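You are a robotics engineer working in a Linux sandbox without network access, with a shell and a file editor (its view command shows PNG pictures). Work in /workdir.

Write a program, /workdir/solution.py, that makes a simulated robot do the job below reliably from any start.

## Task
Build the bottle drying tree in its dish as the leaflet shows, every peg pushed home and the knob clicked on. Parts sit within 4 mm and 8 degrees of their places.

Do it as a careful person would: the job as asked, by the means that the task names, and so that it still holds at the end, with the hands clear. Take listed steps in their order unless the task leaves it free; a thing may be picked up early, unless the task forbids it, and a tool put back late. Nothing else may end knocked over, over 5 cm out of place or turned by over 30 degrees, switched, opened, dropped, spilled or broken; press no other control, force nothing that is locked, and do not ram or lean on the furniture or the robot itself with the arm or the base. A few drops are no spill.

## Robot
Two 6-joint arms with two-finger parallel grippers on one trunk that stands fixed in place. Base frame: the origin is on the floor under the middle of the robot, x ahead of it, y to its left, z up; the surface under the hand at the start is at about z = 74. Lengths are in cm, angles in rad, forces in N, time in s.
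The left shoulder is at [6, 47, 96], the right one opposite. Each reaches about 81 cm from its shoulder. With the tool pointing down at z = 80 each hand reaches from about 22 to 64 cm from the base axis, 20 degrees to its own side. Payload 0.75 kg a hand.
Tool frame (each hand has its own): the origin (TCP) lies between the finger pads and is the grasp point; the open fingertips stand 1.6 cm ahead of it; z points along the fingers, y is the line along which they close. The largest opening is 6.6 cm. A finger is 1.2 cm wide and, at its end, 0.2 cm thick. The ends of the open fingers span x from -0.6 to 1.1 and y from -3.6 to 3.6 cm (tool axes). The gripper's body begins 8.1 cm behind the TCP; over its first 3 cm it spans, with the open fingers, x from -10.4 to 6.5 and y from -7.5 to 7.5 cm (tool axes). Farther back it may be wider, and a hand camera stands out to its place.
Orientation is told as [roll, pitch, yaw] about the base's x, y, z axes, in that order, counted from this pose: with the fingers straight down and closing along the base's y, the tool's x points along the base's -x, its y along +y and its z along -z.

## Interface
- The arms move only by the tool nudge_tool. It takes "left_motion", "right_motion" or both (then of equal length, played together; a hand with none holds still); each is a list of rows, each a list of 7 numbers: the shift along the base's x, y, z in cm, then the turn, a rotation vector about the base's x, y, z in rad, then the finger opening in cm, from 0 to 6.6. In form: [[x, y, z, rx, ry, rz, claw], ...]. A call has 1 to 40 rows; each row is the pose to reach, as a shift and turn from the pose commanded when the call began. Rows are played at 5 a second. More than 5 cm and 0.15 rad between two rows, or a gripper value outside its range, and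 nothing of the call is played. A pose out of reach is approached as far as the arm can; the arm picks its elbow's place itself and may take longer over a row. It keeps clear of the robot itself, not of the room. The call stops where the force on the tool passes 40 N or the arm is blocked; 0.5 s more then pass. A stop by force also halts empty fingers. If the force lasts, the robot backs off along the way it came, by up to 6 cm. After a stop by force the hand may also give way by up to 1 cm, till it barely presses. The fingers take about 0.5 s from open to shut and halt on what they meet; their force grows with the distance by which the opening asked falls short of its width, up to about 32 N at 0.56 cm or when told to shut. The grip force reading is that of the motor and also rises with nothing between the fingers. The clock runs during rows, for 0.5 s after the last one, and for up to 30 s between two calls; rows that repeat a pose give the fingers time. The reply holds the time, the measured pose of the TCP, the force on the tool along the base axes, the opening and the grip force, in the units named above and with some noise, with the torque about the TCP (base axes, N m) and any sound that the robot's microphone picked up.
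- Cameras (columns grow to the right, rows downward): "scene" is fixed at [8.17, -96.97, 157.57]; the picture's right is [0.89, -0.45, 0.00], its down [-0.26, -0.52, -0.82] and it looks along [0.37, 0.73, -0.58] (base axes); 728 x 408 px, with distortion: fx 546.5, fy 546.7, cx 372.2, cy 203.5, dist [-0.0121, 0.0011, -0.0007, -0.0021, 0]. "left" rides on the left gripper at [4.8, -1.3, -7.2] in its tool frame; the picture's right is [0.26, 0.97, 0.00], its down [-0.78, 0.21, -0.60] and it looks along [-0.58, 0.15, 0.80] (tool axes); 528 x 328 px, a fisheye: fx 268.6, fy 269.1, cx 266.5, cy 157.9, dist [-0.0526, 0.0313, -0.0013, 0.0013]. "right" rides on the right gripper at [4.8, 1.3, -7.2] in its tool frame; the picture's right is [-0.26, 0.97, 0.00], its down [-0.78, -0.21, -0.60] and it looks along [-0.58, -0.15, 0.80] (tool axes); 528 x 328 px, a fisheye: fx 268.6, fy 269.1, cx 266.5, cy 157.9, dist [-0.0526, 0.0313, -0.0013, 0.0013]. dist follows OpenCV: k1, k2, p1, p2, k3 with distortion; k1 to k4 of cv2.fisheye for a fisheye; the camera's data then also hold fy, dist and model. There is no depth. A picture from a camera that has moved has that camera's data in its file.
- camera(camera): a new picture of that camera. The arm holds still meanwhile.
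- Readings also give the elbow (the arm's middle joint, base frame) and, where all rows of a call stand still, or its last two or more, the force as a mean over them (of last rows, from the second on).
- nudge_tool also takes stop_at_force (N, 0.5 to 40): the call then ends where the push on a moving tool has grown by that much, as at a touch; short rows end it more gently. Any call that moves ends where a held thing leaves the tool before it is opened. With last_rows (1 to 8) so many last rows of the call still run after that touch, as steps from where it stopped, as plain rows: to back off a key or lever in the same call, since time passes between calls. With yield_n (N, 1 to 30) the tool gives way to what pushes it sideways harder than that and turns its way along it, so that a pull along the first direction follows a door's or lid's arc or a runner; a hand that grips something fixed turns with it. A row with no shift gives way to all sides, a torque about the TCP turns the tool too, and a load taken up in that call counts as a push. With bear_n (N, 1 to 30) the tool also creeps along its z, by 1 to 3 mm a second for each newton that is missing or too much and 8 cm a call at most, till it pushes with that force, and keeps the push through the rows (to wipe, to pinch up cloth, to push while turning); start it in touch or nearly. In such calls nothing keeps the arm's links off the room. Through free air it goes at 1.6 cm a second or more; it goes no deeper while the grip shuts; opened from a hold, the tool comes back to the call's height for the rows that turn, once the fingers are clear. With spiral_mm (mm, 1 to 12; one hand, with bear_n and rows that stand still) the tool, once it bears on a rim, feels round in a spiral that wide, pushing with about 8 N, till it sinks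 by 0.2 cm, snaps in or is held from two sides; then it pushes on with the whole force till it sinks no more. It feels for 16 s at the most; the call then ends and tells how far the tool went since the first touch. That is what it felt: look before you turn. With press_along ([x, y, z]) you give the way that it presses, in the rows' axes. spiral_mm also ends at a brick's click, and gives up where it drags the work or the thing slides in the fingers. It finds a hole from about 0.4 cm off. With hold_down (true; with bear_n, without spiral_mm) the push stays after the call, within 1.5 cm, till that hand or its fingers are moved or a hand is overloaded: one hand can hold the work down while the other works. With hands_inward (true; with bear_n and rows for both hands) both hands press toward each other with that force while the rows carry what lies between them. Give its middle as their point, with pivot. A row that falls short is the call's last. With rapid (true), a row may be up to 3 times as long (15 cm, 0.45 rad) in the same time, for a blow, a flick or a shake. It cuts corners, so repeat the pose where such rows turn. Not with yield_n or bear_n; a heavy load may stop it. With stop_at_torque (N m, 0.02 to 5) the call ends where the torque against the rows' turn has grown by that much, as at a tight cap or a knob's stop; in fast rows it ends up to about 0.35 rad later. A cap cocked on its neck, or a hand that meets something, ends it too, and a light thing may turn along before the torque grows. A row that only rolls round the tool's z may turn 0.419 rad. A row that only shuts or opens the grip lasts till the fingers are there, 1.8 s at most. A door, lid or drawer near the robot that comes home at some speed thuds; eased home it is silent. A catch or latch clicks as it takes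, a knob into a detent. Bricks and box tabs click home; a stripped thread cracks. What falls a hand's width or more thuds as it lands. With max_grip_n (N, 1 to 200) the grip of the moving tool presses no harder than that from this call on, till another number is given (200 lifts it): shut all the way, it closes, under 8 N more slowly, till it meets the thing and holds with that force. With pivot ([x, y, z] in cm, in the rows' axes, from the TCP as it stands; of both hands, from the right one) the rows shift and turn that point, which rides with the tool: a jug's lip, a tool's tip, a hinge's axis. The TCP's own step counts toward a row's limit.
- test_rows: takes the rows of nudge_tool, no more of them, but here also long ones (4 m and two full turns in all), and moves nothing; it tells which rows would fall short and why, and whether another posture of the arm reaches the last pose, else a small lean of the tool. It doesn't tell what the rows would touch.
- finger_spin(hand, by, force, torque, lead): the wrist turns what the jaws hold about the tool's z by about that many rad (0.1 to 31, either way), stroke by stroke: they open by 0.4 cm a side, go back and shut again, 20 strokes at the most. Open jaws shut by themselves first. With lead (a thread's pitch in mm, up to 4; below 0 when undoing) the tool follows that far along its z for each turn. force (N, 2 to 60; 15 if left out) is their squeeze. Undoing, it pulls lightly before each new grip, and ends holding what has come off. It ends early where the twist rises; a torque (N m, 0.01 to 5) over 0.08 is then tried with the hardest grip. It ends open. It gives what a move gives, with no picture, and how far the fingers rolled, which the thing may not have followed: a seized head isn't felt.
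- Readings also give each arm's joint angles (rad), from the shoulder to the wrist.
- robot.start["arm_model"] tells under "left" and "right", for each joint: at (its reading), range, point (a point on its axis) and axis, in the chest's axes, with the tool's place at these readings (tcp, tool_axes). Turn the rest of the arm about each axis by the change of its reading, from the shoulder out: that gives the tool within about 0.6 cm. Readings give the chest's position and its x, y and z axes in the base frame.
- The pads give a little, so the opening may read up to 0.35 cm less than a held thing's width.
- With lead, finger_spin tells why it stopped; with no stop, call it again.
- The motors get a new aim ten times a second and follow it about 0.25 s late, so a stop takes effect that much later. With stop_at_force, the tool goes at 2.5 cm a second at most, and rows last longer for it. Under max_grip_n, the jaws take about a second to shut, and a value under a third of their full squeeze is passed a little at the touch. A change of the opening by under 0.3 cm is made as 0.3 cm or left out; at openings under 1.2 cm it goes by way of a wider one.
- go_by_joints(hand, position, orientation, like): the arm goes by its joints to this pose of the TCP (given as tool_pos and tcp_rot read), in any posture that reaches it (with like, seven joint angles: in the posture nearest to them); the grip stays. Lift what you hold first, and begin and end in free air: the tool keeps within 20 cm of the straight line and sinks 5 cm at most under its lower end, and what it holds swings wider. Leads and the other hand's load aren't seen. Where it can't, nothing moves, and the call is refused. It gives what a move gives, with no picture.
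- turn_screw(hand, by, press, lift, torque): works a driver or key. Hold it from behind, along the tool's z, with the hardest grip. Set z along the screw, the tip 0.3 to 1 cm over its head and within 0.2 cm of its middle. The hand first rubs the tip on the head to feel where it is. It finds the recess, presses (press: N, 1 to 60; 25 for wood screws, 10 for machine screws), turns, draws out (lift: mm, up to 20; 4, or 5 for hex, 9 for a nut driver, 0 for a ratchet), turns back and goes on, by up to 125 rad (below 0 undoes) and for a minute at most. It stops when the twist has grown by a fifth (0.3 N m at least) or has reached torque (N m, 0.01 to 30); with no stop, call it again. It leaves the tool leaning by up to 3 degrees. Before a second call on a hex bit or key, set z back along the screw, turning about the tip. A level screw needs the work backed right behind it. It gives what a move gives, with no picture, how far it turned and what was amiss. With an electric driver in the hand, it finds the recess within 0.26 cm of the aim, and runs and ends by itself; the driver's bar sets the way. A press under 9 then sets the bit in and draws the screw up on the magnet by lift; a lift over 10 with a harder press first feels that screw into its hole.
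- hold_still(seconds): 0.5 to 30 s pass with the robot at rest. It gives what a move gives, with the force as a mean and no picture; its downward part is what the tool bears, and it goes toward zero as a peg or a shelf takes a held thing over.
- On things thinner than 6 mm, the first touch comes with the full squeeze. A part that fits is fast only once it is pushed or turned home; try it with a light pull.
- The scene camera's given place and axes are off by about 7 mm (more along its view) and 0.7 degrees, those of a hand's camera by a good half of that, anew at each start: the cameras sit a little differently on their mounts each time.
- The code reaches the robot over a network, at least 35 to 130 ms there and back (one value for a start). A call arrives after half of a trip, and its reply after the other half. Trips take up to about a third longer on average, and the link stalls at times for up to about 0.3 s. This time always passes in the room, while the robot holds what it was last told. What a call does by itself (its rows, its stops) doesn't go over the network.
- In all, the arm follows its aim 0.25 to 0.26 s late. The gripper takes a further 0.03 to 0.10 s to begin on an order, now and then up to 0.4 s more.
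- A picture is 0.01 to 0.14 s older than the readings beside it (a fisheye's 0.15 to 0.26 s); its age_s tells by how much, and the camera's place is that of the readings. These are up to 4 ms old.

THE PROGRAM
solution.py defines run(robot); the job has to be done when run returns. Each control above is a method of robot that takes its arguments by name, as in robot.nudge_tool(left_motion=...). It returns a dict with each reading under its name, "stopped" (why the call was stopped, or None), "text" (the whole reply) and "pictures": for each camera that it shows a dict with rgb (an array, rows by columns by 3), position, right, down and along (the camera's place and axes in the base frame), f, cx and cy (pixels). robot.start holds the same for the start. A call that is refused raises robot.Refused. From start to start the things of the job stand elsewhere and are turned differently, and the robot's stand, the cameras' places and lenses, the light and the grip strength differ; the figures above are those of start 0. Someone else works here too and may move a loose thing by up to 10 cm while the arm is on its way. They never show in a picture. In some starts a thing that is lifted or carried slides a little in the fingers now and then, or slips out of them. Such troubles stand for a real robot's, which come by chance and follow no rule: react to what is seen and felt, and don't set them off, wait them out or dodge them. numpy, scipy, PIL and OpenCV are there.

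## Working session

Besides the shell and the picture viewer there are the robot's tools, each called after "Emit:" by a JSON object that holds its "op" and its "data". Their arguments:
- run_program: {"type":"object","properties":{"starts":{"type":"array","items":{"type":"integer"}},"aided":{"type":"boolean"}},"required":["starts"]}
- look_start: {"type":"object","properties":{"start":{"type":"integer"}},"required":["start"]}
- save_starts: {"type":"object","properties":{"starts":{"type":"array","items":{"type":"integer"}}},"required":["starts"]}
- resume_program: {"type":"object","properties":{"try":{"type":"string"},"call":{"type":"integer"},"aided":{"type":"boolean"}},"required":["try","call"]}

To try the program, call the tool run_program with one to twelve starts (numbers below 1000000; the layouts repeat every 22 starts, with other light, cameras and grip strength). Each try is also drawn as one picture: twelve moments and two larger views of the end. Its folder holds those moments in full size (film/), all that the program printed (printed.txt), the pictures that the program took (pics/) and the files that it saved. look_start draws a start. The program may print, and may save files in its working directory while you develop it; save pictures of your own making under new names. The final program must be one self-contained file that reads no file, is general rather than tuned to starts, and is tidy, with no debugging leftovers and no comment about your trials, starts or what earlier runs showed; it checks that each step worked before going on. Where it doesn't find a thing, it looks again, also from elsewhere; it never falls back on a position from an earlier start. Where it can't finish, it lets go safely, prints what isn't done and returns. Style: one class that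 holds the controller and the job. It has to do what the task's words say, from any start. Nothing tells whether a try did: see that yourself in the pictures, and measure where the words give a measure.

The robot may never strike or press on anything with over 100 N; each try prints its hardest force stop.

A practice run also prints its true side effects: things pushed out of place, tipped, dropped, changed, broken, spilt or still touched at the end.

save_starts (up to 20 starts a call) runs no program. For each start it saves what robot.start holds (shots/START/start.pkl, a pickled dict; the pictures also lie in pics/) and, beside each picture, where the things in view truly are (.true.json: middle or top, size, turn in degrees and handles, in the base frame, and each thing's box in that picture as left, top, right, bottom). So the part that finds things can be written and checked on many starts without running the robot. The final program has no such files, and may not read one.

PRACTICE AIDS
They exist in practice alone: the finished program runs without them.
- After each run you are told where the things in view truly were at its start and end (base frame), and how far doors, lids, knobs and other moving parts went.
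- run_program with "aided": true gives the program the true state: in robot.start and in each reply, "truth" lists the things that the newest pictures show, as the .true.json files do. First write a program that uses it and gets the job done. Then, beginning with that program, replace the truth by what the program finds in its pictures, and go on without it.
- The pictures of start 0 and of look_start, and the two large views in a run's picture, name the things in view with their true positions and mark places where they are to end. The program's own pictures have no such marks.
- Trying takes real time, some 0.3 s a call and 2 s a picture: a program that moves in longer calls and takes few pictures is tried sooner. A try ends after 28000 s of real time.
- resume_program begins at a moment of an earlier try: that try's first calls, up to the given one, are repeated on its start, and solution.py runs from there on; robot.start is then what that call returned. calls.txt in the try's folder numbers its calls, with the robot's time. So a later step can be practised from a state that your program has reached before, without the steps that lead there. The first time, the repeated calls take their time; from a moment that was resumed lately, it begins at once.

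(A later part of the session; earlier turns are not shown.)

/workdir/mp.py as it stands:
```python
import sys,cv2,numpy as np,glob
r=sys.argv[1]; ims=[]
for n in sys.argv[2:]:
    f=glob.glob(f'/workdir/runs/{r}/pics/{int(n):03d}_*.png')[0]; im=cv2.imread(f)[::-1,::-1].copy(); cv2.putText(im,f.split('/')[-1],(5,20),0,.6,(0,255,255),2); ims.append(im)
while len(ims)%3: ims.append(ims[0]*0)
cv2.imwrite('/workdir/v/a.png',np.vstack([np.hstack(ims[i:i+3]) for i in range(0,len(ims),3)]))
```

```bash
cd /workdir; cat src/35_plans.py src/40_job.py
```

```text
    # ---------------------------------------------------------------- planning

    def misgiving(self, tool):
        """The cost of trying a pose again that is like one in which a grip has failed."""
        twists = [twist_between(tool, failed) * np.repeat([3.0, 0.5], 3) for failed in self.failed]
        return sum(np.exp(-twist @ twist) for twist in twists)

    def holds(self, arm, parts, makeshift=False):
        """For each grip the handiest way to hold one of these parts, as a task without a seat."""
        if arm.load:
            return [Record(arm=arm, part=part, grip=arm.load.grip, hold=inverse(self.in_hand(arm)), cost=0.0)
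                    for part in parts if part is arm.load.part and arm.load.grip.makeshift == makeshift]
        best = {}
        for part in parts:
            kit, obstacles, lying = KIT[part.kind], self.obstacles([part]), part in self.lying(part.kind)
            grips = [usual_grip(part.kind, lean) for lean in (FALLEN_LEANS[part.kind] if lying else kit.leans)]
            grips = makeshift_grips(MAKESHIFT[part.kind]) if makeshift else grips
            turns = {"loose": spins(part.kind), "built": [STILL]}.get(part.state, [])
            for (k, grip), spin in product(enumerate(grips), turns):
                tool, cost = part.frame @ spin @ grip.hold, grip.cost
                slant = np.arccos(np.clip(-tool[2, 2], -1, 1))
                if lying and slant > (0.95 if tool[2, 3] > BOARD + 2.3 else 0.7):
                    continue
                if part.state == "loose":
                    tools = [tool, raised(tool, -kit.retreat), shifted(tool, 3 * UP), shifted(tool, 9 * UP)]
                    cost += self.effort(arm, tools, grip.opening, obstacles, floor=min(BOARD, tool[2, 3] - 2.2))
                    cost += (slant + 3 * abs(tool[2, 1])) * makeshift + self.misgiving(tool)
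                if cost < (best[k].cost if k in best else np.inf):
                    best[k] = Record(arm=arm, part=part, grip=grip, hold=spin @ grip.hold, cost=cost)
        return list(best.values())

    def handiest(self, parts, makeshift=False):
        """The tasks, best first, with which either hand can hold one of these parts."""
        tasks = [task for arm in self.arms.values() for task in self.holds(arm, parts, makeshift)]
        return sorted(tasks, key=lambda task: task.cost)

    def placings(self, holds, parent, seat, motion=STILL):
        """The tasks, best first, that bring a part in one of these holds to a seat on the tree after a motion of it."""
        tasks = []
        for task in holds:
            part, kit = task.part, KIT[task.part.kind]
            obstacles = self.obstacles([part] + [parent] * (part.kind == "knob"), motion)
            count = 4 if part.keyed else 16
            angles, costs = 2 * np.pi * np.arange(count) / count, np.zeros(count)
            if part.kind == "peg":
                angles, costs = np.pi + PEG_SPINS - np.arctan2(-task.hold[0, 1], task.hold[1, 1]), 0.3 * abs(PEG_SPINS)
            targets = [motion @ parent.frame @ spun(seat, angle) for angle in angles]
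            costs += [self.effort(task.arm, [target @ task.hold, raised(target @ task.hold, -kit.retreat),
                                             raised(target, kit.way + 4) @ task.hold], kit.opening, obstacles)
                      for target in targets]
            if part.kind == "cup" and not part.keyed:
                costs += min(costs.reshape(4, 4).min(0).max(), 6)
            tasks += [Record(**{**vars(task), "cost": task.cost + cost}, parent=parent, seat=spun(seat, angle),
                             tool=target @ task.hold, aside=(0, 0), caught=False, eyes=[task.arm])
                      for angle, target, cost in zip(angles, targets, costs) if cost < np.inf]
        return sorted(tasks, key=lambda task: task.cost)

    def plan_part(self, part, parent):
        """The best task that puts a part on the top of the tree, or None."""
        height = {"dish": DISH_SEAT, "hub": HUB_SEAT, "cup": CUP_SEAT}[parent.kind]
        seat = pose(about_z(QUARTER / 2 * (parent.kind == "hub")), height * UP)
        return next(iter(self.placings(self.handiest([part]), parent, seat)), None)

    def plan_pair(self, hub):
        """The tasks for the next two opposite pegs of a hub, and by how much the tree has to turn for them."""
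        pegs = {round(np.arctan2(peg.seat[1, 3], peg.seat[0, 3]) / QUARTER) % 4: peg
                for peg in self.built if peg.parent is hub and peg.kind == "peg"}
        undone = [k for k in range(4) if not all(j in pegs and self.finished(pegs[j]) for j in (k, (k + 2) % 4))]
        begun = [k for k in undone if k in pegs or (k + 2) % 4 in pegs]
        spare = {arm.name: self.holds(arm, self.ready_pegs()) for arm in self.arms.values()}
        choices = []
        for k in begun or undone:
            facing = heading(hub.frame) + k * QUARTER
            choices += [(0.0, 0.0, k)] * bool(np.sin(facing) > 0.6)
            choices += [(1 + 0.2 * abs(spin) + 0.3 * abs(self.turned() + spin) + 9 * (spin * self.barred > 0), spin, k)
                        for spin in wrapped(PAIR_HEADINGS - facing) if 0.1 < abs(spin) < 2.2]
        best = (np.inf, None, 0.0)
        for cost, spin, k in sorted(choices):
            if cost >= best[0]:
                break
            sides = [self.placings(self.holds(arm, [pegs[j]]) if j in pegs else spare[arm.name], hub,
                                   raised(socket_frame(j), -SOCKET_DEPTH), swing_about(self.dish.frame, spin))[:8]
                     for arm, j in zip(self.arms.values(), (k, (k + 2) % 4))]
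            for task in sides[0] + sides[1]:
                task.balls = self.arm_balls(task.arm, self.joints_for(task.arm, task.tool), KIT["peg"].opening)
            for pair in product(*sides):
                gap = gap_between(pair[0].balls, pair[1].balls)
                total = cost + pair[0].cost + pair[1].cost + max(3 - gap, 0)
                if gap > 1.2 and total < best[0] and pair[0].part is not pair[1].part:
                    best = (total, list(pair), spin)
        return best[1:]

    def plan_stroke(self, hub, motions, least, leads=(0,)):
        """The task with which an arm grips the top post to take the tree through at least so many of these
        motions, or None. Its lead numbers the motion at which it grips, its count tells how many it manages."""
        kit, best = KIT["hub"], (np.inf, None)
        obstacles = [self.obstacles([hub], motion) for motion in motions]
        grips = [usual_grip("hub", lean, 0.1) for lean in STROKE_LEANS]
        for arm, grip, spin, lead in product(self.arms.values(), grips, spins("hub"), leads):
            hold, worst = spin @ grip.hold, 0.0
            outset = grip.lean + 0.4 * lead + self.misgiving(motions[lead] @ hub.frame @ hold)
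            for count in () if arm.load else range(lead + 1, len(motions) + 1):
                tool = motions[count - 1] @ hub.frame @ hold
                tools = [tool, raised(tool, -kit.retreat)]
                worst = max(worst, self.effort(arm, tools, kit.opening, obstacles[count - 1]))
                if worst == np.inf:
                    break
                cost = outset + worst + 1.5 * (count < len(motions)) + 0.4 * (len(motions) - count)
                if count >= min(least, len(motions)) and cost < best[0]:
                    ahead = pose(about_z(heading(motions[lead]))) @ hold
                    best = (cost, Record(arm=arm, part=hub, grip=grip, hold=ahead, lead=lead, count=count))
        return best[1]

    def plan_shift(self):
        """A short free shift of the dish after which both arms reach well round the tree; zero if they do now."""
        middle = self.dish.frame[:3, 3]

        def stretch(shift):
            reaches = np.array([np.linalg.norm((middle + shift - arm.shoulder)[:2]) for arm in self.arms.values()])
            return max(reaches.min() - 60, 0) + max(reaches.max() - 68, 0) + 0.3 * np.linalg.norm(shift)

        shifts = [length * about_z(angle)[:, 0] for length in (2.5, 3.2, 3.8) for angle in np.arange(1.9, 4.5, 0.2)]
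        free = [shift for shift in shifts
                if all(self.vacant("dish", middle + shift * share, 1.5, self.dish) for share in (0.5, 1))]
        return min([np.zeros(3)] + free, key=stretch)

    def supposing(self, part, frame, question):
        """The answer to a question about a part, if that stood loose in a pose and both hands were free."""
        left, right = self.arms.values()
        before = part.frame, part.state, left.load, right.load
        part.frame, part.state, left.load, right.load = frame, "loose", None, None
        answer = question(part)
        part.frame, part.state, left.load, right.load = before
        return answer

    def plan_stand(self, task, suits):
        """A free place, nearest first, on which a part in this hold can be put down and which suits, or None.

        The part is stood upright if the grip allows that; else it is laid down.
        """
        arm, part, kit = task.arm, task.part, KIT[task.part.kind]
        obstacles, middle, rest, margin = self.obstacles([part]), self.dish.frame[:3, 3], STILL, 1.8
        if task.grip.makeshift or task.grip.lean > max(LEANS):
            lying = [shifted(resting(part.kind, tilt) @ spin, 0.4 * UP)
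                     for tilt in TILTS[part.kind] if tilt > LYING for spin in spins(part.kind)]
            rest, margin = min(lying, key=lambda frame: (frame @ task.hold)[2, 2]), 4.0 if part.kind == "peg" else 2.5
        places = [np.array([x, middle[1] + y, BOARD]) for y in range(-33, 34, 3)
                  for x in np.arange(max(self.leaflet_foot() - 25, 24), self.leaflet_foot() - 6, 3)]
        for place in sorted(places, key=lambda place: np.linalg.norm(place - self.parking(arm)[:3, 3] * [1.6, 0.3, 1])):
            if not self.vacant(part.kind, place, margin, part):
                continue
            frames = [pose(about_z(k * QUARTER / 4), place) @ rest for k in range(16)]
            costs = [self.effort(arm, [tool, raised(tool, -kit.retreat), shifted(tool, 5 * UP)], task.grip.opening,
                                 obstacles) for tool in frames @ task.hold]
            for k in np.argsort(costs)[:1 if rest is STILL else 12:3]:
                if costs[k] < 3 and self.supposing(part, frames[k], suits):
                    return frames[k]
        return None

    def plan_takeover(self, arm, tool):
        """The best task with which the other hand takes the part that an arm offers in a pose, or None."""
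        other, part, frame, tasks = self.other(arm), arm.load.part, tool @ self.in_hand(arm), []
        giver = self.arm_balls(arm, self.joints_for(arm, tool), arm.load.grip.width)
        obstacles = np.vstack([self.obstacles() + [0, 0, 0, 2], giver])
        for grip, spin in product(takeover_grips(part.kind), spins(part.kind, 8)):
            hold = spin @ grip.hold
            if self.strain(self.joints_for(other, frame @ hold)) < np.inf:
                tools = [frame @ hold, raised(frame @ hold, -KIT[part.kind].retreat)]
                cost = max(self.effort(other, tools, opening, obstacles) for opening in (grip.width, grip.opening))
                tasks.append(Record(arm=other, part=part, grip=grip, hold=hold,
                                    cost=grip.cost + cost + self.misgiving(tools[0])))
        return min((task for task in tasks if task.cost < np.inf), key=lambda task: task.cost, default=None)

    def plan_offer(self, arm):
        """The pose in which an arm best offers its part to the other hand, or None."""
        obstacles, retreat, offers, best = self.obstacles(), KIT[arm.load.part.kind].retreat, [], (np.inf, None)
        for place, yaw, lean, roll in product(SHOW_PLACES, (0.3, 0.8, 1.3), (0.2, 0.7, 1.2), np.arange(-2.4, 2.5, 0.6)):
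            tool = pose(hand_turn(yaw * arm.sign, lean) @ about_z(roll), place - 4 * UP)
            cost = self.effort(arm, [tool, raised(tool, -retreat)], OPEN, obstacles, 4.5, laden=True)
            if cost < np.inf:
                offers.append((cost + self.exposure(place) + self.misgiving(tool), tool))
        for k, (cost, tool) in enumerate(sorted(offers, key=lambda offer: offer[0])):
            if cost >= best[0] or k > 150 and best[0] < np.inf:
                break
            task = self.plan_takeover(arm, tool)
            if task and cost + task.cost < best[0]:
                best = (cost + task.cost, tool)
        return best[1]

    # ---------------------------------------------------------------- the job

    def set_aside(self, arm, *wishes):
        """Frees a hand; the part goes on a place that suits one of the wishes, or else on any."""
        task = self.holds(arm, [arm.load.part], arm.load.grip.makeshift)[0]
        for suits in (*wishes, lambda _: True):
            frame = self.plan_stand(task, suits)
            if frame is not None:
                self.put_down(arm, frame)
                return
        raise Trouble(f"there is no place for the {task.part.kind}")

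    def relay(self, parts, suits):
        """Stands one of these parts on a place that suits. False if there is no way to do that."""
        for task in (task for part in parts if part.state == "loose" for task in self.handiest([part])):
            frame = self.plan_stand(task, suits)
            if frame is not None:
                self.take([task])
                self.withdraw()
                self.put_down(task.arm, frame)
                return True
        return False

    def pick_up(self, kind, limit=np.inf):
        """Takes a fallen part with a makeshift grip. False if there is none that costs less than a limit."""
        tasks = [task for task in self.handiest(self.lying(kind), True)[:1] if task.cost < limit]
        if tasks:
            self.take(tasks)
        return bool(tasks)

    def need(self, kind):
        """Raises the trouble that there is no part of a kind to go on with; missing and lying ones are sought anew."""
        missing = self.those(kind, "missing", "glimpsed")
        for part in missing + self.lying(kind):
            part.state, part.sought = "missing", False
        raise Trouble(f"a {kind} is not to be found" if missing else f"no {kind} can be brought to its seat")

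    def add_part(self, parts, kind, parent):
        """One move towards having one of these parts on the top of the tree; the most awkward hub goes first."""
        def suits(part):
            return self.plan_part(part, parent)

        parts = [part for part in parts if part.state == "held"] or parts
        tasks = [task for task in (self.plan_part(part, parent) for part in parts) if task]
        task = max(tasks, key=lambda task: task.cost, default=None)
        laden = [arm for arm in self.arms.values() if arm.load]
        if task is None and laden:
            self.set_aside(laden[0], *[suits] * (laden[0].load.part in parts))
        elif task is None:
            if not self.relay(parts, suits) and not self.pick_up(kind):
                self.need(kind)
        elif task.part.state == "loose":
            self.take([task])
        elif kind == "cup" and not task.part.keyed:
            self.key_cup(task.arm)
        else:
            self.assemble([task])

    def regrip(self, arm):
        """One move from a makeshift grip towards one that serves to put the part on its seat."""
        if self.other(arm).load:
            self.set_aside(self.other(arm))
            return
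        self.watch(arm)
        tool = self.plan_offer(arm)
        if tool is None:
            self.set_aside(arm)
        else:
            self.hand_over(arm, tool)

    def add_pegs(self, hub):
        """One move towards the next two pegs. They go in together, so that their pushes do not tip the tree.

        A lying peg is picked up when that is easy, or when there is no other. A hand that has no peg within its
        reach gets one stood there by the other.
        """
        def suits(peg):
            return all(self.holds(arm, [peg]) for arm in self.arms.values()) and self.plan_pair(hub)[0]

        laden = [arm for arm in self.arms.values() if arm.load]
        tasks, spin = self.plan_pair(hub)
        if not laden and not spin and self.pick_up("peg", 2.5 if tasks else np.inf):
            return
        if tasks is None and not laden:
            if not self.relay(self.ready_pegs(), suits):
                self.need("peg")
        elif tasks is None or spin and laden and (len(laden) == 2 or self.barred):
            self.set_aside(laden[0], suits)
        elif spin:
            self.turn_tree(hub, spin)
        elif any(task.part.state == "loose" for task in tasks):
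            self.take([task for task in tasks if task.part.state == "loose"])
        else:
            self.barred = 0
            self.assemble(tasks)

    def home(self, part):
        return self.clicked if part.kind == "knob" else not part.proud

    def finished(self, part):
        """Whether a built part is home, or more pressing would not help."""
        return self.home(part) or part.pressings >= 3

    def undone(self, done):
        """What the leaflet still asks for."""
        home = [part.kind for part in self.built if done(part)]
        return {kind: KIT[kind].count - home.count(kind) for kind in ("hub", "peg", "cup", "knob")
                if home.count(kind) < KIT[kind].count}

    def step(self):
        """Does the next thing that the state of the job calls for."""
        self.withdraw()
        for arm in self.arms.values():
            if not arm.calibrated:
                self.calibrate(arm)
        if self.dish.state != "loose" or not all(part.sought for part in self.unfound()):
            self.search()
        stack = [self.dish] + [part for part in self.built if part.kind != "peg"]
        top = stack[-1]
        pegs = [part for part in self.built if part.kind == "peg" and part.parent is top and self.finished(part)]
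        makeshift = [arm for arm in self.arms.values() if arm.load and arm.load.grip.makeshift]
        if self.dish.state != "loose":
            self.need("dish")
        elif makeshift:
            self.regrip(makeshift[0])
        elif not self.dish.keyed:
            self.key_dish()
        elif not self.finished(top):
            self.add_part([top], top.kind, top.parent)
        elif top.kind == "hub" and self.site is None:
            self.draw_near(top)
        elif top.kind == "hub" and len(pegs) < 4:
            self.add_pegs(top)
        elif STACK[len(stack)] == "cup" and abs(self.turned()) > 0.35 and self.idle < 7:
            self.turn_tree(top, -self.turned())
        else:
            self.add_part(self.those(STACK[len(stack)], "loose", "held"), STACK[len(stack)], top)

    def attempt(self, action, *arguments):
        try:
            action(*arguments)
        except (Trouble, self.robot.Refused) as trouble:
            print("Setback:", trouble)

    def clear_hands(self):
        self.attempt(self.withdraw)
        for arm in self.arms.values():
            for _ in range(3):
                if arm.load:
                    self.attempt(self.set_aside, arm)
                    self.attempt(self.withdraw)
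            self.attempt(self.travel, arm, self.parking(arm))

    def build(self):
        """Works until the tree is finished, or until many moves in a row have brought it no further."""
        least = np.inf
        while "knob" in self.undone(self.finished) and self.idle < 26:
            self.attempt(self.step)
            left = sum(self.undone(self.finished).values())
            least, self.idle = min(least, left), (self.idle + 1) * (left >= least)
        self.clear_hands()
        left = ", ".join(f"{count} x {kind}" for kind, count in self.undone(self.home).items())
        print(f"Not in place: {left}." if left else "The drying tree is built.")
```

```bash
cd /workdir; python3 mp.py 047_start79 166 167 170 171 175 178 190 191 193 195 197 200
```

```text
(no output)
```

View /workdir/v/a.png

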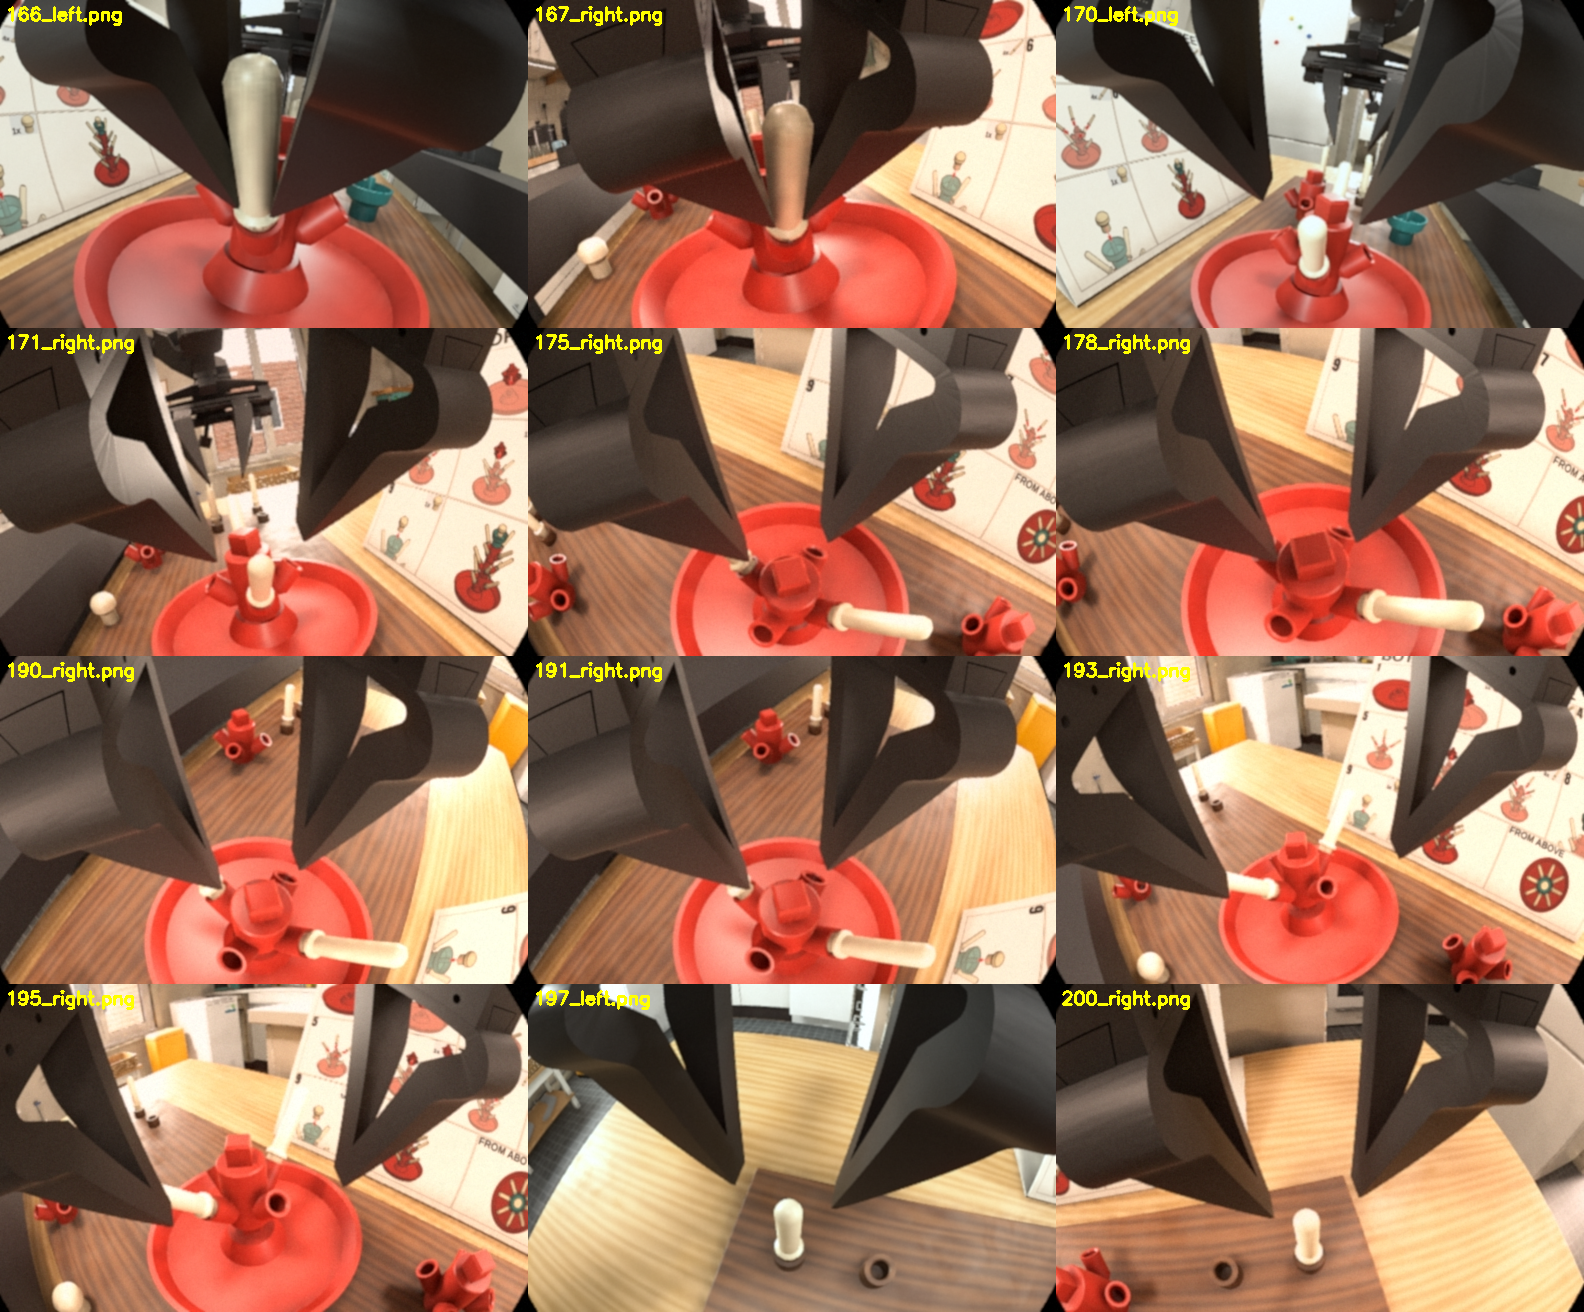

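```bash
cd /workdir; cat src/20_eyes.py
```

```text
    # ---------------------------------------------------------------- pictures

    @staticmethod
    def given_camera(picture):
        u, _, v = np.linalg.svd(np.column_stack([picture["right"], picture["down"], picture["along"]]))
        return pose(u @ v, picture["position"])

    @staticmethod
    def true_mount(arm):
        return nudged(arm.mount, arm.errors[12:18])

    def camera(self, view):
        return self.true_tool(view.arm, view.q) @ self.true_mount(view.arm)

    @staticmethod
    def pixels(view, points):
        """Where points in the camera's frame show in the fisheye picture."""
        lens, k = view.lens, view.lens["dist"]
        radius = np.hypot(points[..., 0], points[..., 1]) + 1e-9
        angle = np.arctan2(radius, points[..., 2])
        square = np.minimum(angle, 1.4) ** 2
        scale = angle * (1 + square * (k[0] + square * (k[1] + square * (k[2] + square * k[3])))) / radius
        return points[..., :2] * scale[..., None] * [lens["f"], lens["fy"]] + [lens["cx"], lens["cy"]]

    @staticmethod
    def sample(image, places):
        places = np.asarray(places, np.float32)
        return cv2.remap(image, places, None, cv2.INTER_LINEAR, borderMode=cv2.BORDER_CONSTANT)

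    def look(self, arm):
        picture = self.robot.camera(camera=arm.name)["pictures"][arm.name]
        return self.new_view(arm, picture, self.width(arm))

    def new_view(self, arm, picture, width):
        """A picture with its edge and colour maps."""
        q = self.solve(arm, self.given_camera(picture) @ inverse(arm.mount))
        if arm.seen_at is not None:
            keep = np.exp(-0.05 - abs(q - arm.seen_at) / 0.15)
            slots = np.arange(arm.slot + 6, arm.slot + 12)
            arm.errors[6:12] *= keep
            self.doubt[slots] *= keep[:, None]
            self.doubt[:, slots] *= keep
            self.doubt[slots, slots] += (1 - keep ** 2) * WOBBLE ** 2
        arm.seen_at = q
        image = cv2.GaussianBlur(picture["rgb"].astype(np.float32), (0, 0), 0.6)
        logs = np.log(image + 12)
        gx, gy = (cv2.Sobel(logs, -1, *order, scale=1 / 8) for order in ((1, 0), (0, 1)))
        xx, xy, yy = (gx * gx).sum(2), (gx * gy).sum(2), (gy * gy).sum(2)
        slant = cv2.GaussianBlur(np.dstack([xx - yy, 2 * xy]) / (xx + yy + 0.006)[..., None], (0, 0), 0.8)
        red, green, blue = np.moveaxis(logs, 2, 0)
        colour = {"red": np.clip((red - 2 * green + blue - 0.15) / 0.25, 0, 1),
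                  "teal": np.clip((green - red - 0.05) / 0.2, 0, 1), "pale": blue,
                  "shade": np.dstack([green - red, green])}
        light = cv2.GaussianBlur((picture["rgb"].astype(np.float32) / 255) ** GAMMA, (0, 0), 0.6)
        view = Record(arm=arm, q=q, lens=picture, width=width, image=image, light=light, slant=slant, colour=colour)
        view.clear = self.clear_of_fingers(view)
        return view

    @staticmethod
    def finger_lines(width):
        """Points on the three straight sides of each finger's outline, and their tangents."""
        points, tangents = [], []
        for side in (-1, 1):
            y = width / 2
            for a, b, count in (([-1.98, y + 0.485, -3.38], [-0.2, y, 1.62], 20),
                                ([-0.2, y, 1.62], [0.78, y, 1.62], 10),
                                ([0.78, y + 0.19, 1.62], [1.375, y + 1.505, -1.38], 20)):
                a, b = np.multiply(a, [1, side, 1]), np.multiply(b, [1, side, 1])
                points.append(a + np.linspace(0.1, 0.9, count)[:, None] * (b - a))
                tangents.append(np.tile(side * unit(b - a), (count, 1)))
        return np.vstack(points), np.vstack(tangents)

    def clear_of_fingers(self, view, sides=(-1, 1)):
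        clear = np.zeros(view.image.shape[:2], np.uint8)
        clear[3:-3, 3:-3] = 1
        tip = [(-0.2, 0, 1.62), (0.78, 0, 1.62), (0.78, 0.19, 1.62)]
        root = [(-1.98, 0.48, -3.4), (1.8, 0.48, -3.4), (1.65, 2.1, -2.7)]
        heel = [(-3.2, 0.8, -7), (2.2, 0.6, -7), (1.7, 3.6, -3), (-1.7, 4.2, -3.2), (2.2, 4.6, -5), (-2, 4.6, -7)]
        share = np.linspace(0, 1, 5)[:, None, None, None]
        for side in sides:
            for corners in (tip + root, root + heel):
                corners = (np.array(corners) + [0, view.width / 2, 0]) * [1, side, 1]
                points = (corners[:, None] * share + corners[None] * (1 - share)).reshape(-1, 3)
                outline = self.pixels(view, carry(inverse(self.true_mount(view.arm)), points))
                cv2.fillConvexPoly(clear, cv2.convexHull(np.round(outline).astype(np.int32)), 0)
        return cv2.erode(clear, np.ones((7, 7), np.uint8)).astype(np.float32)

    def normals(self, view, points, tangents):
        places = self.pixels(view, points)
        along = self.pixels(view, points + 0.02 * tangents) - places
        length = np.linalg.norm(along, axis=1) + 1e-9
        return places, np.c_[-along[:, 1], along[:, 0]] / length[:, None], length / 0.02

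    def nearest_edges(self, view, places, normals, reach):
        """For each place, the offset along its normal of the likeliest edge, and that edge's strength."""
        offsets = np.arange(-reach - 1, reach + 1.01, 0.5)
        lines = places[:, None] + normals[:, None] * offsets[:, None]
        along = np.c_[-normals[:, 1], normals[:, 0]][:, None]
        profile = sum(self.sample(view.light, lines + k * along) for k in (-1, 0, 1)) / 3
        profile *= 255 / GAMMA * (profile.mean(1, keepdims=True) + 0.002) ** (1 / GAMMA - 1)
        slope = np.linalg.norm(profile[:, 2:] - profile[:, :-2], axis=2)
        middle, offsets = slope[:, 1:-1], offsets[2:-2]
        merit = np.sqrt(middle) * (middle >= slope[:, 2:]) * (middle > slope[:, :-2]) * np.exp(-(offsets / reach) ** 2)
        best, rows = merit.argmax(1), np.arange(len(places))
        a, b, c = (slope[rows, best + k] for k in range(3))
        return offsets[best] + 0.25 * (a - c) / np.minimum(a - 2 * b + c, -1e-6), b * (merit.max(1) > 0)

    def align(self, view, outline, frame, spread, reaches, guess=np.zeros(6)):
        """Fits a model's edges to the picture.

        outline(frame) gives the visible edge points and tangents in the model's own frame, frame is the
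        model's expected pose in the camera's frame and spread the covariance of that. Returns the twist
        that fits, its information, and the share of points that lie on an edge.
        """
        twist, prior = np.array(guess, float), np.linalg.inv(spread)
        for reach in reaches:
            trial = nudged(frame, twist)
            points, tangents = outline(trial)
            if len(points) < 12:
                return None
            places, normals, _ = self.normals(view, carry(trial, points), tangents @ trial[:3, :3].T)
            offsets, strength = self.nearest_edges(view, places, normals, reach)
            targets = places + normals * offsets[:, None]
            for _ in range(3):
                trial = nudged(frame, twist)
                seen = carry(trial, points)
                places = self.pixels(view, seen)
                misses = ((targets - places) * normals).sum(1)
                slope = np.stack([((self.pixels(view, seen + 1e-3 * e) - places) * normals).sum(1) * 1e3
                                  for e in np.eye(3)], 1)
                slope = np.c_[np.cross(seen - trial[:3, 3], slope), slope]
                weights = np.clip((strength - 3) / 12, 0, 1) / (1 + (3 * misses / reach) ** 2) / (0.4 * reach) ** 2
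                information = slope.T @ (slope * weights[:, None])
                evidence = slope.T @ (weights * misses) + information @ twist
                twist = np.linalg.solve(information + prior, evidence)
        return Record(twist=twist, information=information, evidence=evidence, points=points, count=len(points),
                      share=np.mean((abs(misses) < 1.0) & (strength > 5)), surprise=twist @ prior @ twist)

    def absorb(self, slope, fit, noise):
        """Kalman update of the arms' errors and the parts' poses from one fit."""
        linked = self.doubt @ slope.T
        gain = linked @ np.linalg.inv(np.eye(6) + fit.information @ (slope @ linked + noise))
        change = gain @ fit.evidence
        self.doubt -= gain @ fit.information @ linked.T
        self.doubt = (self.doubt + self.doubt.T) / 2
        for arm in self.arms.values():
            arm.errors += change[arm.slot:arm.slot + 21]
        for part in self.parts:
            part.frame = nudged(part.frame, change[part.slot:part.slot + 6])

    def find_fingers(self, view):
        """Learns from the outline of the open fingers how the camera sits on the hand; two views have to agree."""
        arm = view.arm
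        points, tangents = self.finger_lines(view.width)
        frame = inverse(self.true_mount(arm))
        seen = carry(frame, points)
        _, normals, _ = self.normals(view, seen, tangents @ frame[:3, :3].T)
        axis = np.arange(-1.3, 1.31, 0.08)
        shifts = np.stack(np.meshgrid(axis, axis, axis[::2]), -1).reshape(-1, 3)
        places = self.pixels(view, seen + shifts[:, None])
        grey = np.log(view.image.sum(2) + 30)
        contrast = np.clip(self.sample(grey, places - 2.5 * normals) - self.sample(grey, places + 2.5 * normals),
                           -1.2, 1.2).sum(1)
        slope = np.zeros((6, len(self.doubt)))
        slope[:, arm.slot + 12:arm.slot + 18] = -both(frame[:3, :3]) @ lever(-self.true_mount(arm)[:3, 3])
        noise = np.diag(np.repeat([0.002, 0.03], 3) ** 2)
        fit = self.align(view, lambda _: (points, tangents), frame, slope @ self.doubt @ slope.T + noise,
                         (5, 4, 3, 2, 2), np.r_[0, 0, 0, shifts[contrast.argmax()]])
        if fit.share < 0.88:
            return False
        arm.pads_seen.append(carry(nudged(frame, fit.twist), PAD))
        if not any(np.linalg.norm(pad - arm.pads_seen[-1]) < 0.12 for pad in arm.pads_seen[:-1]):
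            return False
        self.absorb(slope, fit, noise)
        view.clear = self.clear_of_fingers(view)
        return True

    # ---------------------------------------------------------------- parts

    def detach(self, part, doubt):
        """Drops all that ties a part's pose to earlier pictures."""
        own = slice(part.slot, part.slot + 6)
        self.doubt[own] = 0
        self.doubt[:, own] = 0
        self.doubt[own, own] = doubt

    def forget(self, part, shift=3.0, yaw=1.0):
        """Knows no more of a part than that it rests near its pose, on the board or beside it."""
        lean, height = {"peg": (0.02, 0.03), "dish": (0.003, 0.03)}.get(part.kind, (0.003, 0.6))
        if tilt_of(part.frame) > 0.1:
            lean, height = 0.12, 0.6
        self.detach(part, np.diag(np.square([lean, lean, 0.001, 0, 0, height])))
        self.loosen(part, shift, yaw)

    def loosen(self, part, shift, yaw):
        """Allows for a loose part having been moved; what is built on the dish goes along with it."""
        own, share = part.slot + np.arange(2, 5), 1 if part.keyed else 0.2 * (tilt_of(part.frame) > 0.1)
        self.doubt[own, own] += np.square([share * yaw, shift, shift])
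        if part is self.dish:
            for member in self.built:
                self.attach(member, member.parent, raised(member.seat, member.proud), PLAY[member.kind])

    def attach(self, part, parent, seat, play):
        """Ties a part's pose to that of another, but for some play about and along its own axes."""
        part.frame = parent.frame @ seat
        link, axes = lever(part.frame[:3, 3] - parent.frame[:3, 3]), both(part.frame[:3, :3])
        own, theirs = slice(part.slot, part.slot + 6), slice(parent.slot, parent.slot + 6)
        self.doubt[own] = link @ self.doubt[theirs]
        self.doubt[:, own] = self.doubt[:, theirs] @ link.T
        self.doubt[own, own] += axes @ np.diag(np.square(play)) @ axes.T

    @staticmethod
    def solids(part):
        return SHAPES[part.kind][:None if part.keyed else 1] + SHAPES["holder"] * part.rack

    def outliner(self, view, part, solids=None):
        """The function that gives the visible edges of a part's solids for a pose in the camera's frame."""
        to_camera, other = inverse(self.camera(view)), self.other(view.arm)
        blockers = [(blocker, to_camera @ self.place_of(blocker))
                    for blocker in self.those(None, "loose", "held", "built") if blocker is not part]
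        balls = placed(to_camera, self.arm_balls(other, self.joints(other), self.width(other)))

        def outline(frame):
            eye = inverse(frame)[:3, 3]
            step = np.clip(np.linalg.norm(eye - UP * BOUNDS[part.kind][0]) / 100, 0.1, 0.3)
            points, tangents = map(np.vstack, zip(*(edges(solid, eye, step) for solid in solids or self.solids(part))))
            seen = carry(frame, points)
            ranges = np.linalg.norm(seen, axis=1)[:, None]
            rays = seen / ranges
            places, _, stretch = self.normals(view, seen, tangents @ frame[:3, :3].T)
            shown = (self.sample(view.clear, places[None])[0] > 0.99) & (stretch * ranges[:, 0] > 60)
            shown &= ~shadowed(seen, balls)
            for blocker, place in [(part, frame)] + blockers:
                height, radius = BOUNDS[blocker.kind]
                middle = carry(place, UP * height)
                near = np.flatnonzero(shown & (np.linalg.norm(np.cross(rays, middle), axis=1) < radius))
                if len(near):
                    lengths = np.minimum(ranges[near], np.linalg.norm(middle) + radius) - SIGHT_STEPS
                    sight = carry(inverse(place), rays[near, None] * lengths[..., None])
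                    for solid in self.solids(blocker):
                        shown[near] &= ~contains(solid, sight).any(1)
            return points[shown], tangents[shown]

        return outline

    def sweep(self, view, outline, frame, spread, turns, scope=np.inf):
        """The twist, out of these turns with shifts across the picture, that fits best, and its merit."""
        distance = np.linalg.norm(frame[:3, 3])
        across = np.linalg.svd(frame[None, :3, 3])[2][1:]
        flat = across @ spread[3:, 3:] @ across.T + np.eye(2) * (distance / 270) ** 2
        limit = min(3.2 * np.sqrt(np.linalg.eigvalsh(flat)[1]), distance / 5, scope)
        axis = np.arange(0, limit, max(distance / 200, limit / 22))
        grid = np.stack(np.meshgrid(*[np.r_[-axis[:0:-1], axis]] * 2), -1).reshape(-1, 2)
        surprise = (grid @ np.linalg.inv(flat) * grid).sum(1)
        shifts, surprise = grid[surprise < 12] @ across, surprise[surprise < 12]
        slant, best = view.slant * view.clear[..., None], (np.zeros(6), -np.inf)
        for twist in turns:
            trial = nudged(frame, twist)
            points, tangents = outline(trial)
            if len(points) < 12:
                continue
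            seen = carry(trial, points)
            places, normals, _ = self.normals(view, seen, tangents @ trial[:3, :3].T)
            middle = seen.mean(0)
            moved = places + (self.pixels(view, middle + shifts) - self.pixels(view, middle))[:, None]
            wanted = np.c_[normals[:, 0] ** 2 - normals[:, 1] ** 2, 2 * normals[:, 0] * normals[:, 1]]
            merit = (self.sample(slant, moved) * wanted).sum(2).mean(1) - 0.004 * surprise
            if merit.max() > best[1]:
                best = (twist + np.r_[0, 0, 0, shifts[merit.argmax()]], merit.max())
        return best

    def sway(self, arm, q, point):
        """The matrix that tells how a point fixed to an arm's camera turns and shifts with the arm's errors."""
        tool = self.true_tool(arm, q)
        joints, eye = self.jacobian(arm, q + arm.errors[:6], point), (tool @ self.true_mount(arm))[:3, 3]
        slope = np.zeros((6, len(self.doubt)))
        slope[:, arm.slot:arm.slot + 21] = np.hstack([joints, joints, lever(point - eye) @ both(tool[:3, :3]),
                                                      np.eye(6)[:, 3:]])
        return slope

    def note_board(self, view):
        """Keeps the board's shade in a picture, which tells whether its camera is dark or has a warm cast."""
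        places = self.pixels(view, carry(inverse(self.camera(view)), self.dish.frame[:3, 3] + BARE_BOARD))[None]
        shades = self.sample(view.colour["shade"], places)[self.sample(view.clear, places) > 0.99]
        if self.dish.state == "loose" and len(shades) > 50:
            view.arm.shades.append(np.median(shades, 0))

    def creamy(self, view, frame, points):
        """Whether a part is paler than the board between those of its edges that are above its foot."""
        core = self.pixels(view, carry(frame, points[points[:, 2] > 1.6] * [0.5, 0.5, 0.9]))
        if not len(core):
            return False
        board = np.minimum(np.median(view.arm.shades, 0), BOARD_SHADE)
        paler = self.sample(view.colour["shade"], core[None])[0] - board
        return np.clip((paler + [0.02, 0.58]) / [0.1, 0.42], 0, 1).prod(1).mean() > 0.6

    def fit_part(self, view, part, scope=np.inf):
        """Fits a part that stands, or that the other hand holds, near where it is expected.

        None if too little of it would show. A pale part has to look so, unless it is in a hand or in its shadow.
        """
        camera, place, other = self.camera(view), self.place_of(part), self.other(view.arm)
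        frame, outline = inverse(camera) @ place, self.outliner(view, part)
        if len(outline(frame)[0]) < 30:
            return None
        noise = np.diag(np.repeat([0.004, 0.001 * np.linalg.norm(frame[:3, 3])], 3) ** 2)
        ranging = (0.02 / BOUNDS[part.kind][1] + 0.015 * (part.kind == "peg")) * frame[:3, 3]
        noise[3:, 3:] += np.outer(ranging, ranging)
        slope = -self.sway(view.arm, view.q, place[:3, 3])
        if part.state == "held":
            slope += self.sway(other, self.joints(other), place[:3, 3])
            noise += np.diag(np.repeat([0.03, 0.05], 3) ** 2)
        else:
            slope[:, part.slot:part.slot + 6] = np.eye(6)
        slope = both(camera[:3, :3].T) @ slope
        if part.kind != "hub" and (part is not self.dish or self.built):
            slope[:3] -= np.outer(frame[:3, 2], frame[:3, 2] @ slope[:3])
        spread = slope @ self.doubt @ slope.T + noise
        axis = frame[:3, 2] if part.kind == "hub" else np.linalg.eigh(spread[:3, :3])[1][:, -1]
        angles = fan(np.sqrt(axis @ spread[:3, :3] @ axis) * (part.kind == "hub" or part.state != "built"), 0.11)
        swing = np.r_[axis, np.cross(axis, -frame[:3, 2] * BOUNDS[part.kind][0])]
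        guess, _ = self.sweep(view, outline, frame, spread, np.outer(angles, swing), scope)
        fit = self.align(view, outline, frame, spread, (5, 3.5, 2.5, 2, 2), guess)
        if fit:
            fit.slope, fit.noise = slope, noise
            at_hand = part.state == "loose" and (place[2, 3] > BOARD + 10 or np.linalg.norm(frame[:3, 3]) < 21)
            if COLOUR[part.kind] == "pale" and not at_hand:
                fit.share *= self.creamy(view, nudged(frame, fit.twist), fit.points)
            fit.share -= 0.1 * (len(angles) > 5 and part.state == "built")
        return fit

    def track(self, view, part):
        """Updates a part's pose, and the arm's calibration, from a picture. False if it doesn't show."""
        fit = self.fit_part(view, part)
        if not fit or fit.count < 30:
            return False
        if fit.share < (CONVINCING if part.state == "glimpsed" else 0.55) or fit.surprise > 40:
            part.misses += fit.count > 60 and fit.share < 0.45
            return False
        self.absorb(fit.slope, fit, fit.noise)
        part.misses = 0
        return True

    def bulge(self, view, frame, height):
        """How clearly a collar stands out from a peg, in a frame as the camera sees it, near a height along it."""
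        across = unit(np.cross(frame[:3, 2], frame[:3, 3])) * np.linspace(0.6, 0.95, 6)[:, None]
        axis = carry(frame, np.outer(height + np.linspace(-1.1, 1.1, 23), UP))[:, None]
        flanks = [self.pixels(view, axis + side * across) for side in (1, -1)]
        shades = [self.sample(view.colour["pale"], flank).mean(1)
                  for flank in flanks if self.sample(view.clear, flank).all()]
        if not shades:
            return np.nan
        return np.mean([shade[6:-6] - np.maximum(shade[:-12], shade[12:]) for shade in shades], 0).max()

    def sort_ends(self, view, peg):
        """Gathers on which half of a lying peg its collar shows, and turns it end for end if that is the far one."""
        fit = self.fit_part(view, peg)
        if not fit or fit.share < 0.5:
            return
        frame = nudged(inverse(self.camera(view)) @ peg.frame, fit.twist)
        near, far = (self.bulge(view, frame, height) for height in (PEG_COLLAR + 0.15, PEG_LENGTH - PEG_COLLAR - 0.15))
        peg.collar = 0.8 * peg.collar + np.nan_to_num(near - far) * 20 / np.linalg.norm(frame[:3, 3])
        if peg.collar < -0.05:
            peg.frame, peg.collar = swing_about(raised(peg.frame, PEG_LENGTH / 2), np.pi) @ peg.frame, -peg.collar
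            self.forget(peg, 0.5, 0.3)

    def track_load(self, view):
        """Fits the held part; between the pads it can only shift along them and turn about their normal."""
        load, to_camera = view.arm.load, inverse(self.true_mount(view.arm))
        slope = lever(load.taken[:3, 3] - carry(to_camera, PAD)) @ both(to_camera[:3, :3])
        if load.part.kind == "peg":
            view = Record(**{**vars(view), "clear": self.clear_of_fingers(view, [np.sign(view.arm.mount[1, 3])])})
        outline = self.outliner(view, load.part)
        for slack in (0.1, 0.35, 0.9):
            spread = slope @ np.diag(np.square([0.015, slack / 5, 0.03, slack, 0.08, slack])) @ slope.T
            guess, _ = self.sweep(view, outline, load.taken, spread, np.outer(fan(slack / 5, 0.07), slope[:, 1]))
            fit = self.align(view, outline, load.taken, spread, (6, 4, 3, 2, 2), guess)
            if fit and fit.share > 0.6 and fit.surprise < 16:
                load.frame = nudged(load.taken, fit.twist)
                if slack > 0.1:
                    load.taken = load.frame
                return True
        return False

    def key_spin(self, view, frame, outline):
        """By how much a square, in a frame as the camera sees it, is spun about its axis; None if it doesn't show."""
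        turns = np.outer(np.arange(-QUARTER / 2, QUARTER / 2, 0.03), np.r_[frame[:3, 2], 0, 0, 0])
        twist, merit = self.sweep(view, outline, frame, np.eye(6) * 0.03 ** 2, turns)
        return twist[:3] @ frame[:3, 2] if merit > 0.1 else None

    def likeliest_rest(self, view, part, place):
        """The pose near a place in which a fallen part's edges fit the picture best."""
        camera, outline = self.camera(view), self.outliner(view, part)
        for scope in (4.5, 1.5):
            frames = [shifted(rest, place) for rest in rests(part.kind)]
            fits = [self.sweep(view, outline, inverse(camera) @ frame, 9 * np.eye(6), np.zeros((1, 6)), scope)
                    for frame in frames]
            frame, (twist, _) = max(zip(frames, fits), key=lambda entry: entry[1][1])
            shift, ray = camera[:3, :3] @ twist[3:], frame[:3, 3] - camera[:3, 3]
            shift -= (ray + shift) * shift[2] / (ray + shift)[2]
            place = place + shift
        return shifted(frame, shift)

    def spot(self, view, kind, looks):
        """Places on the board, best first, where the colours suggest a part of this kind."""
        (levels, gap), colour, camera = looks[kind], COLOUR[kind], self.camera(view)
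        cell = 0.3 if colour == "pale" else 0.6
        ground = np.dstack(np.meshgrid(np.arange(19, 72, cell), np.arange(-42, 42, cell) + camera[1, 3], [BOARD]))
        away = (ground - camera[:3, 3]) * [1, 1, 0]
        away /= np.linalg.norm(away, axis=2, keepdims=True) + 1e-9
        aside = np.cross(UP, away)
        layers = np.dstack([view.colour[colour], view.clear])

        def at(height, radius, angle):
            points = ground + UP * height + radius * (np.cos(angle) * aside + np.sin(angle) * away)
            return np.moveaxis(self.sample(layers, self.pixels(view, carry(inverse(camera), points))), 2, 0)

        merit, shown, count = 0, 0, 0
        for height, radius in levels:
            for angle in np.arange(0, 6.2, np.pi if len(levels) > 3 else np.pi / 4):
                inside, inside_clear = at(height, radius, angle)
                outside, outside_clear = at(height, levels[0][1] + gap, angle)
                weight = inside_clear * outside_clear
                merit, shown, count = merit + weight * np.clip(inside - outside, -1, 0.8), shown + weight, count + 1
        merit = (merit / np.maximum(shown, 0.7 * count)).astype(np.float32)
        size = 2 * int(2.0 / cell) + 1
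        merit = cv2.GaussianBlur(merit, (0, 0), 0.8)
        peaks = (merit == cv2.dilate(merit, np.ones((size, size), np.uint8))) & (merit > 0.33)
        return ground[peaks][np.argsort(-merit[peaks])]
```

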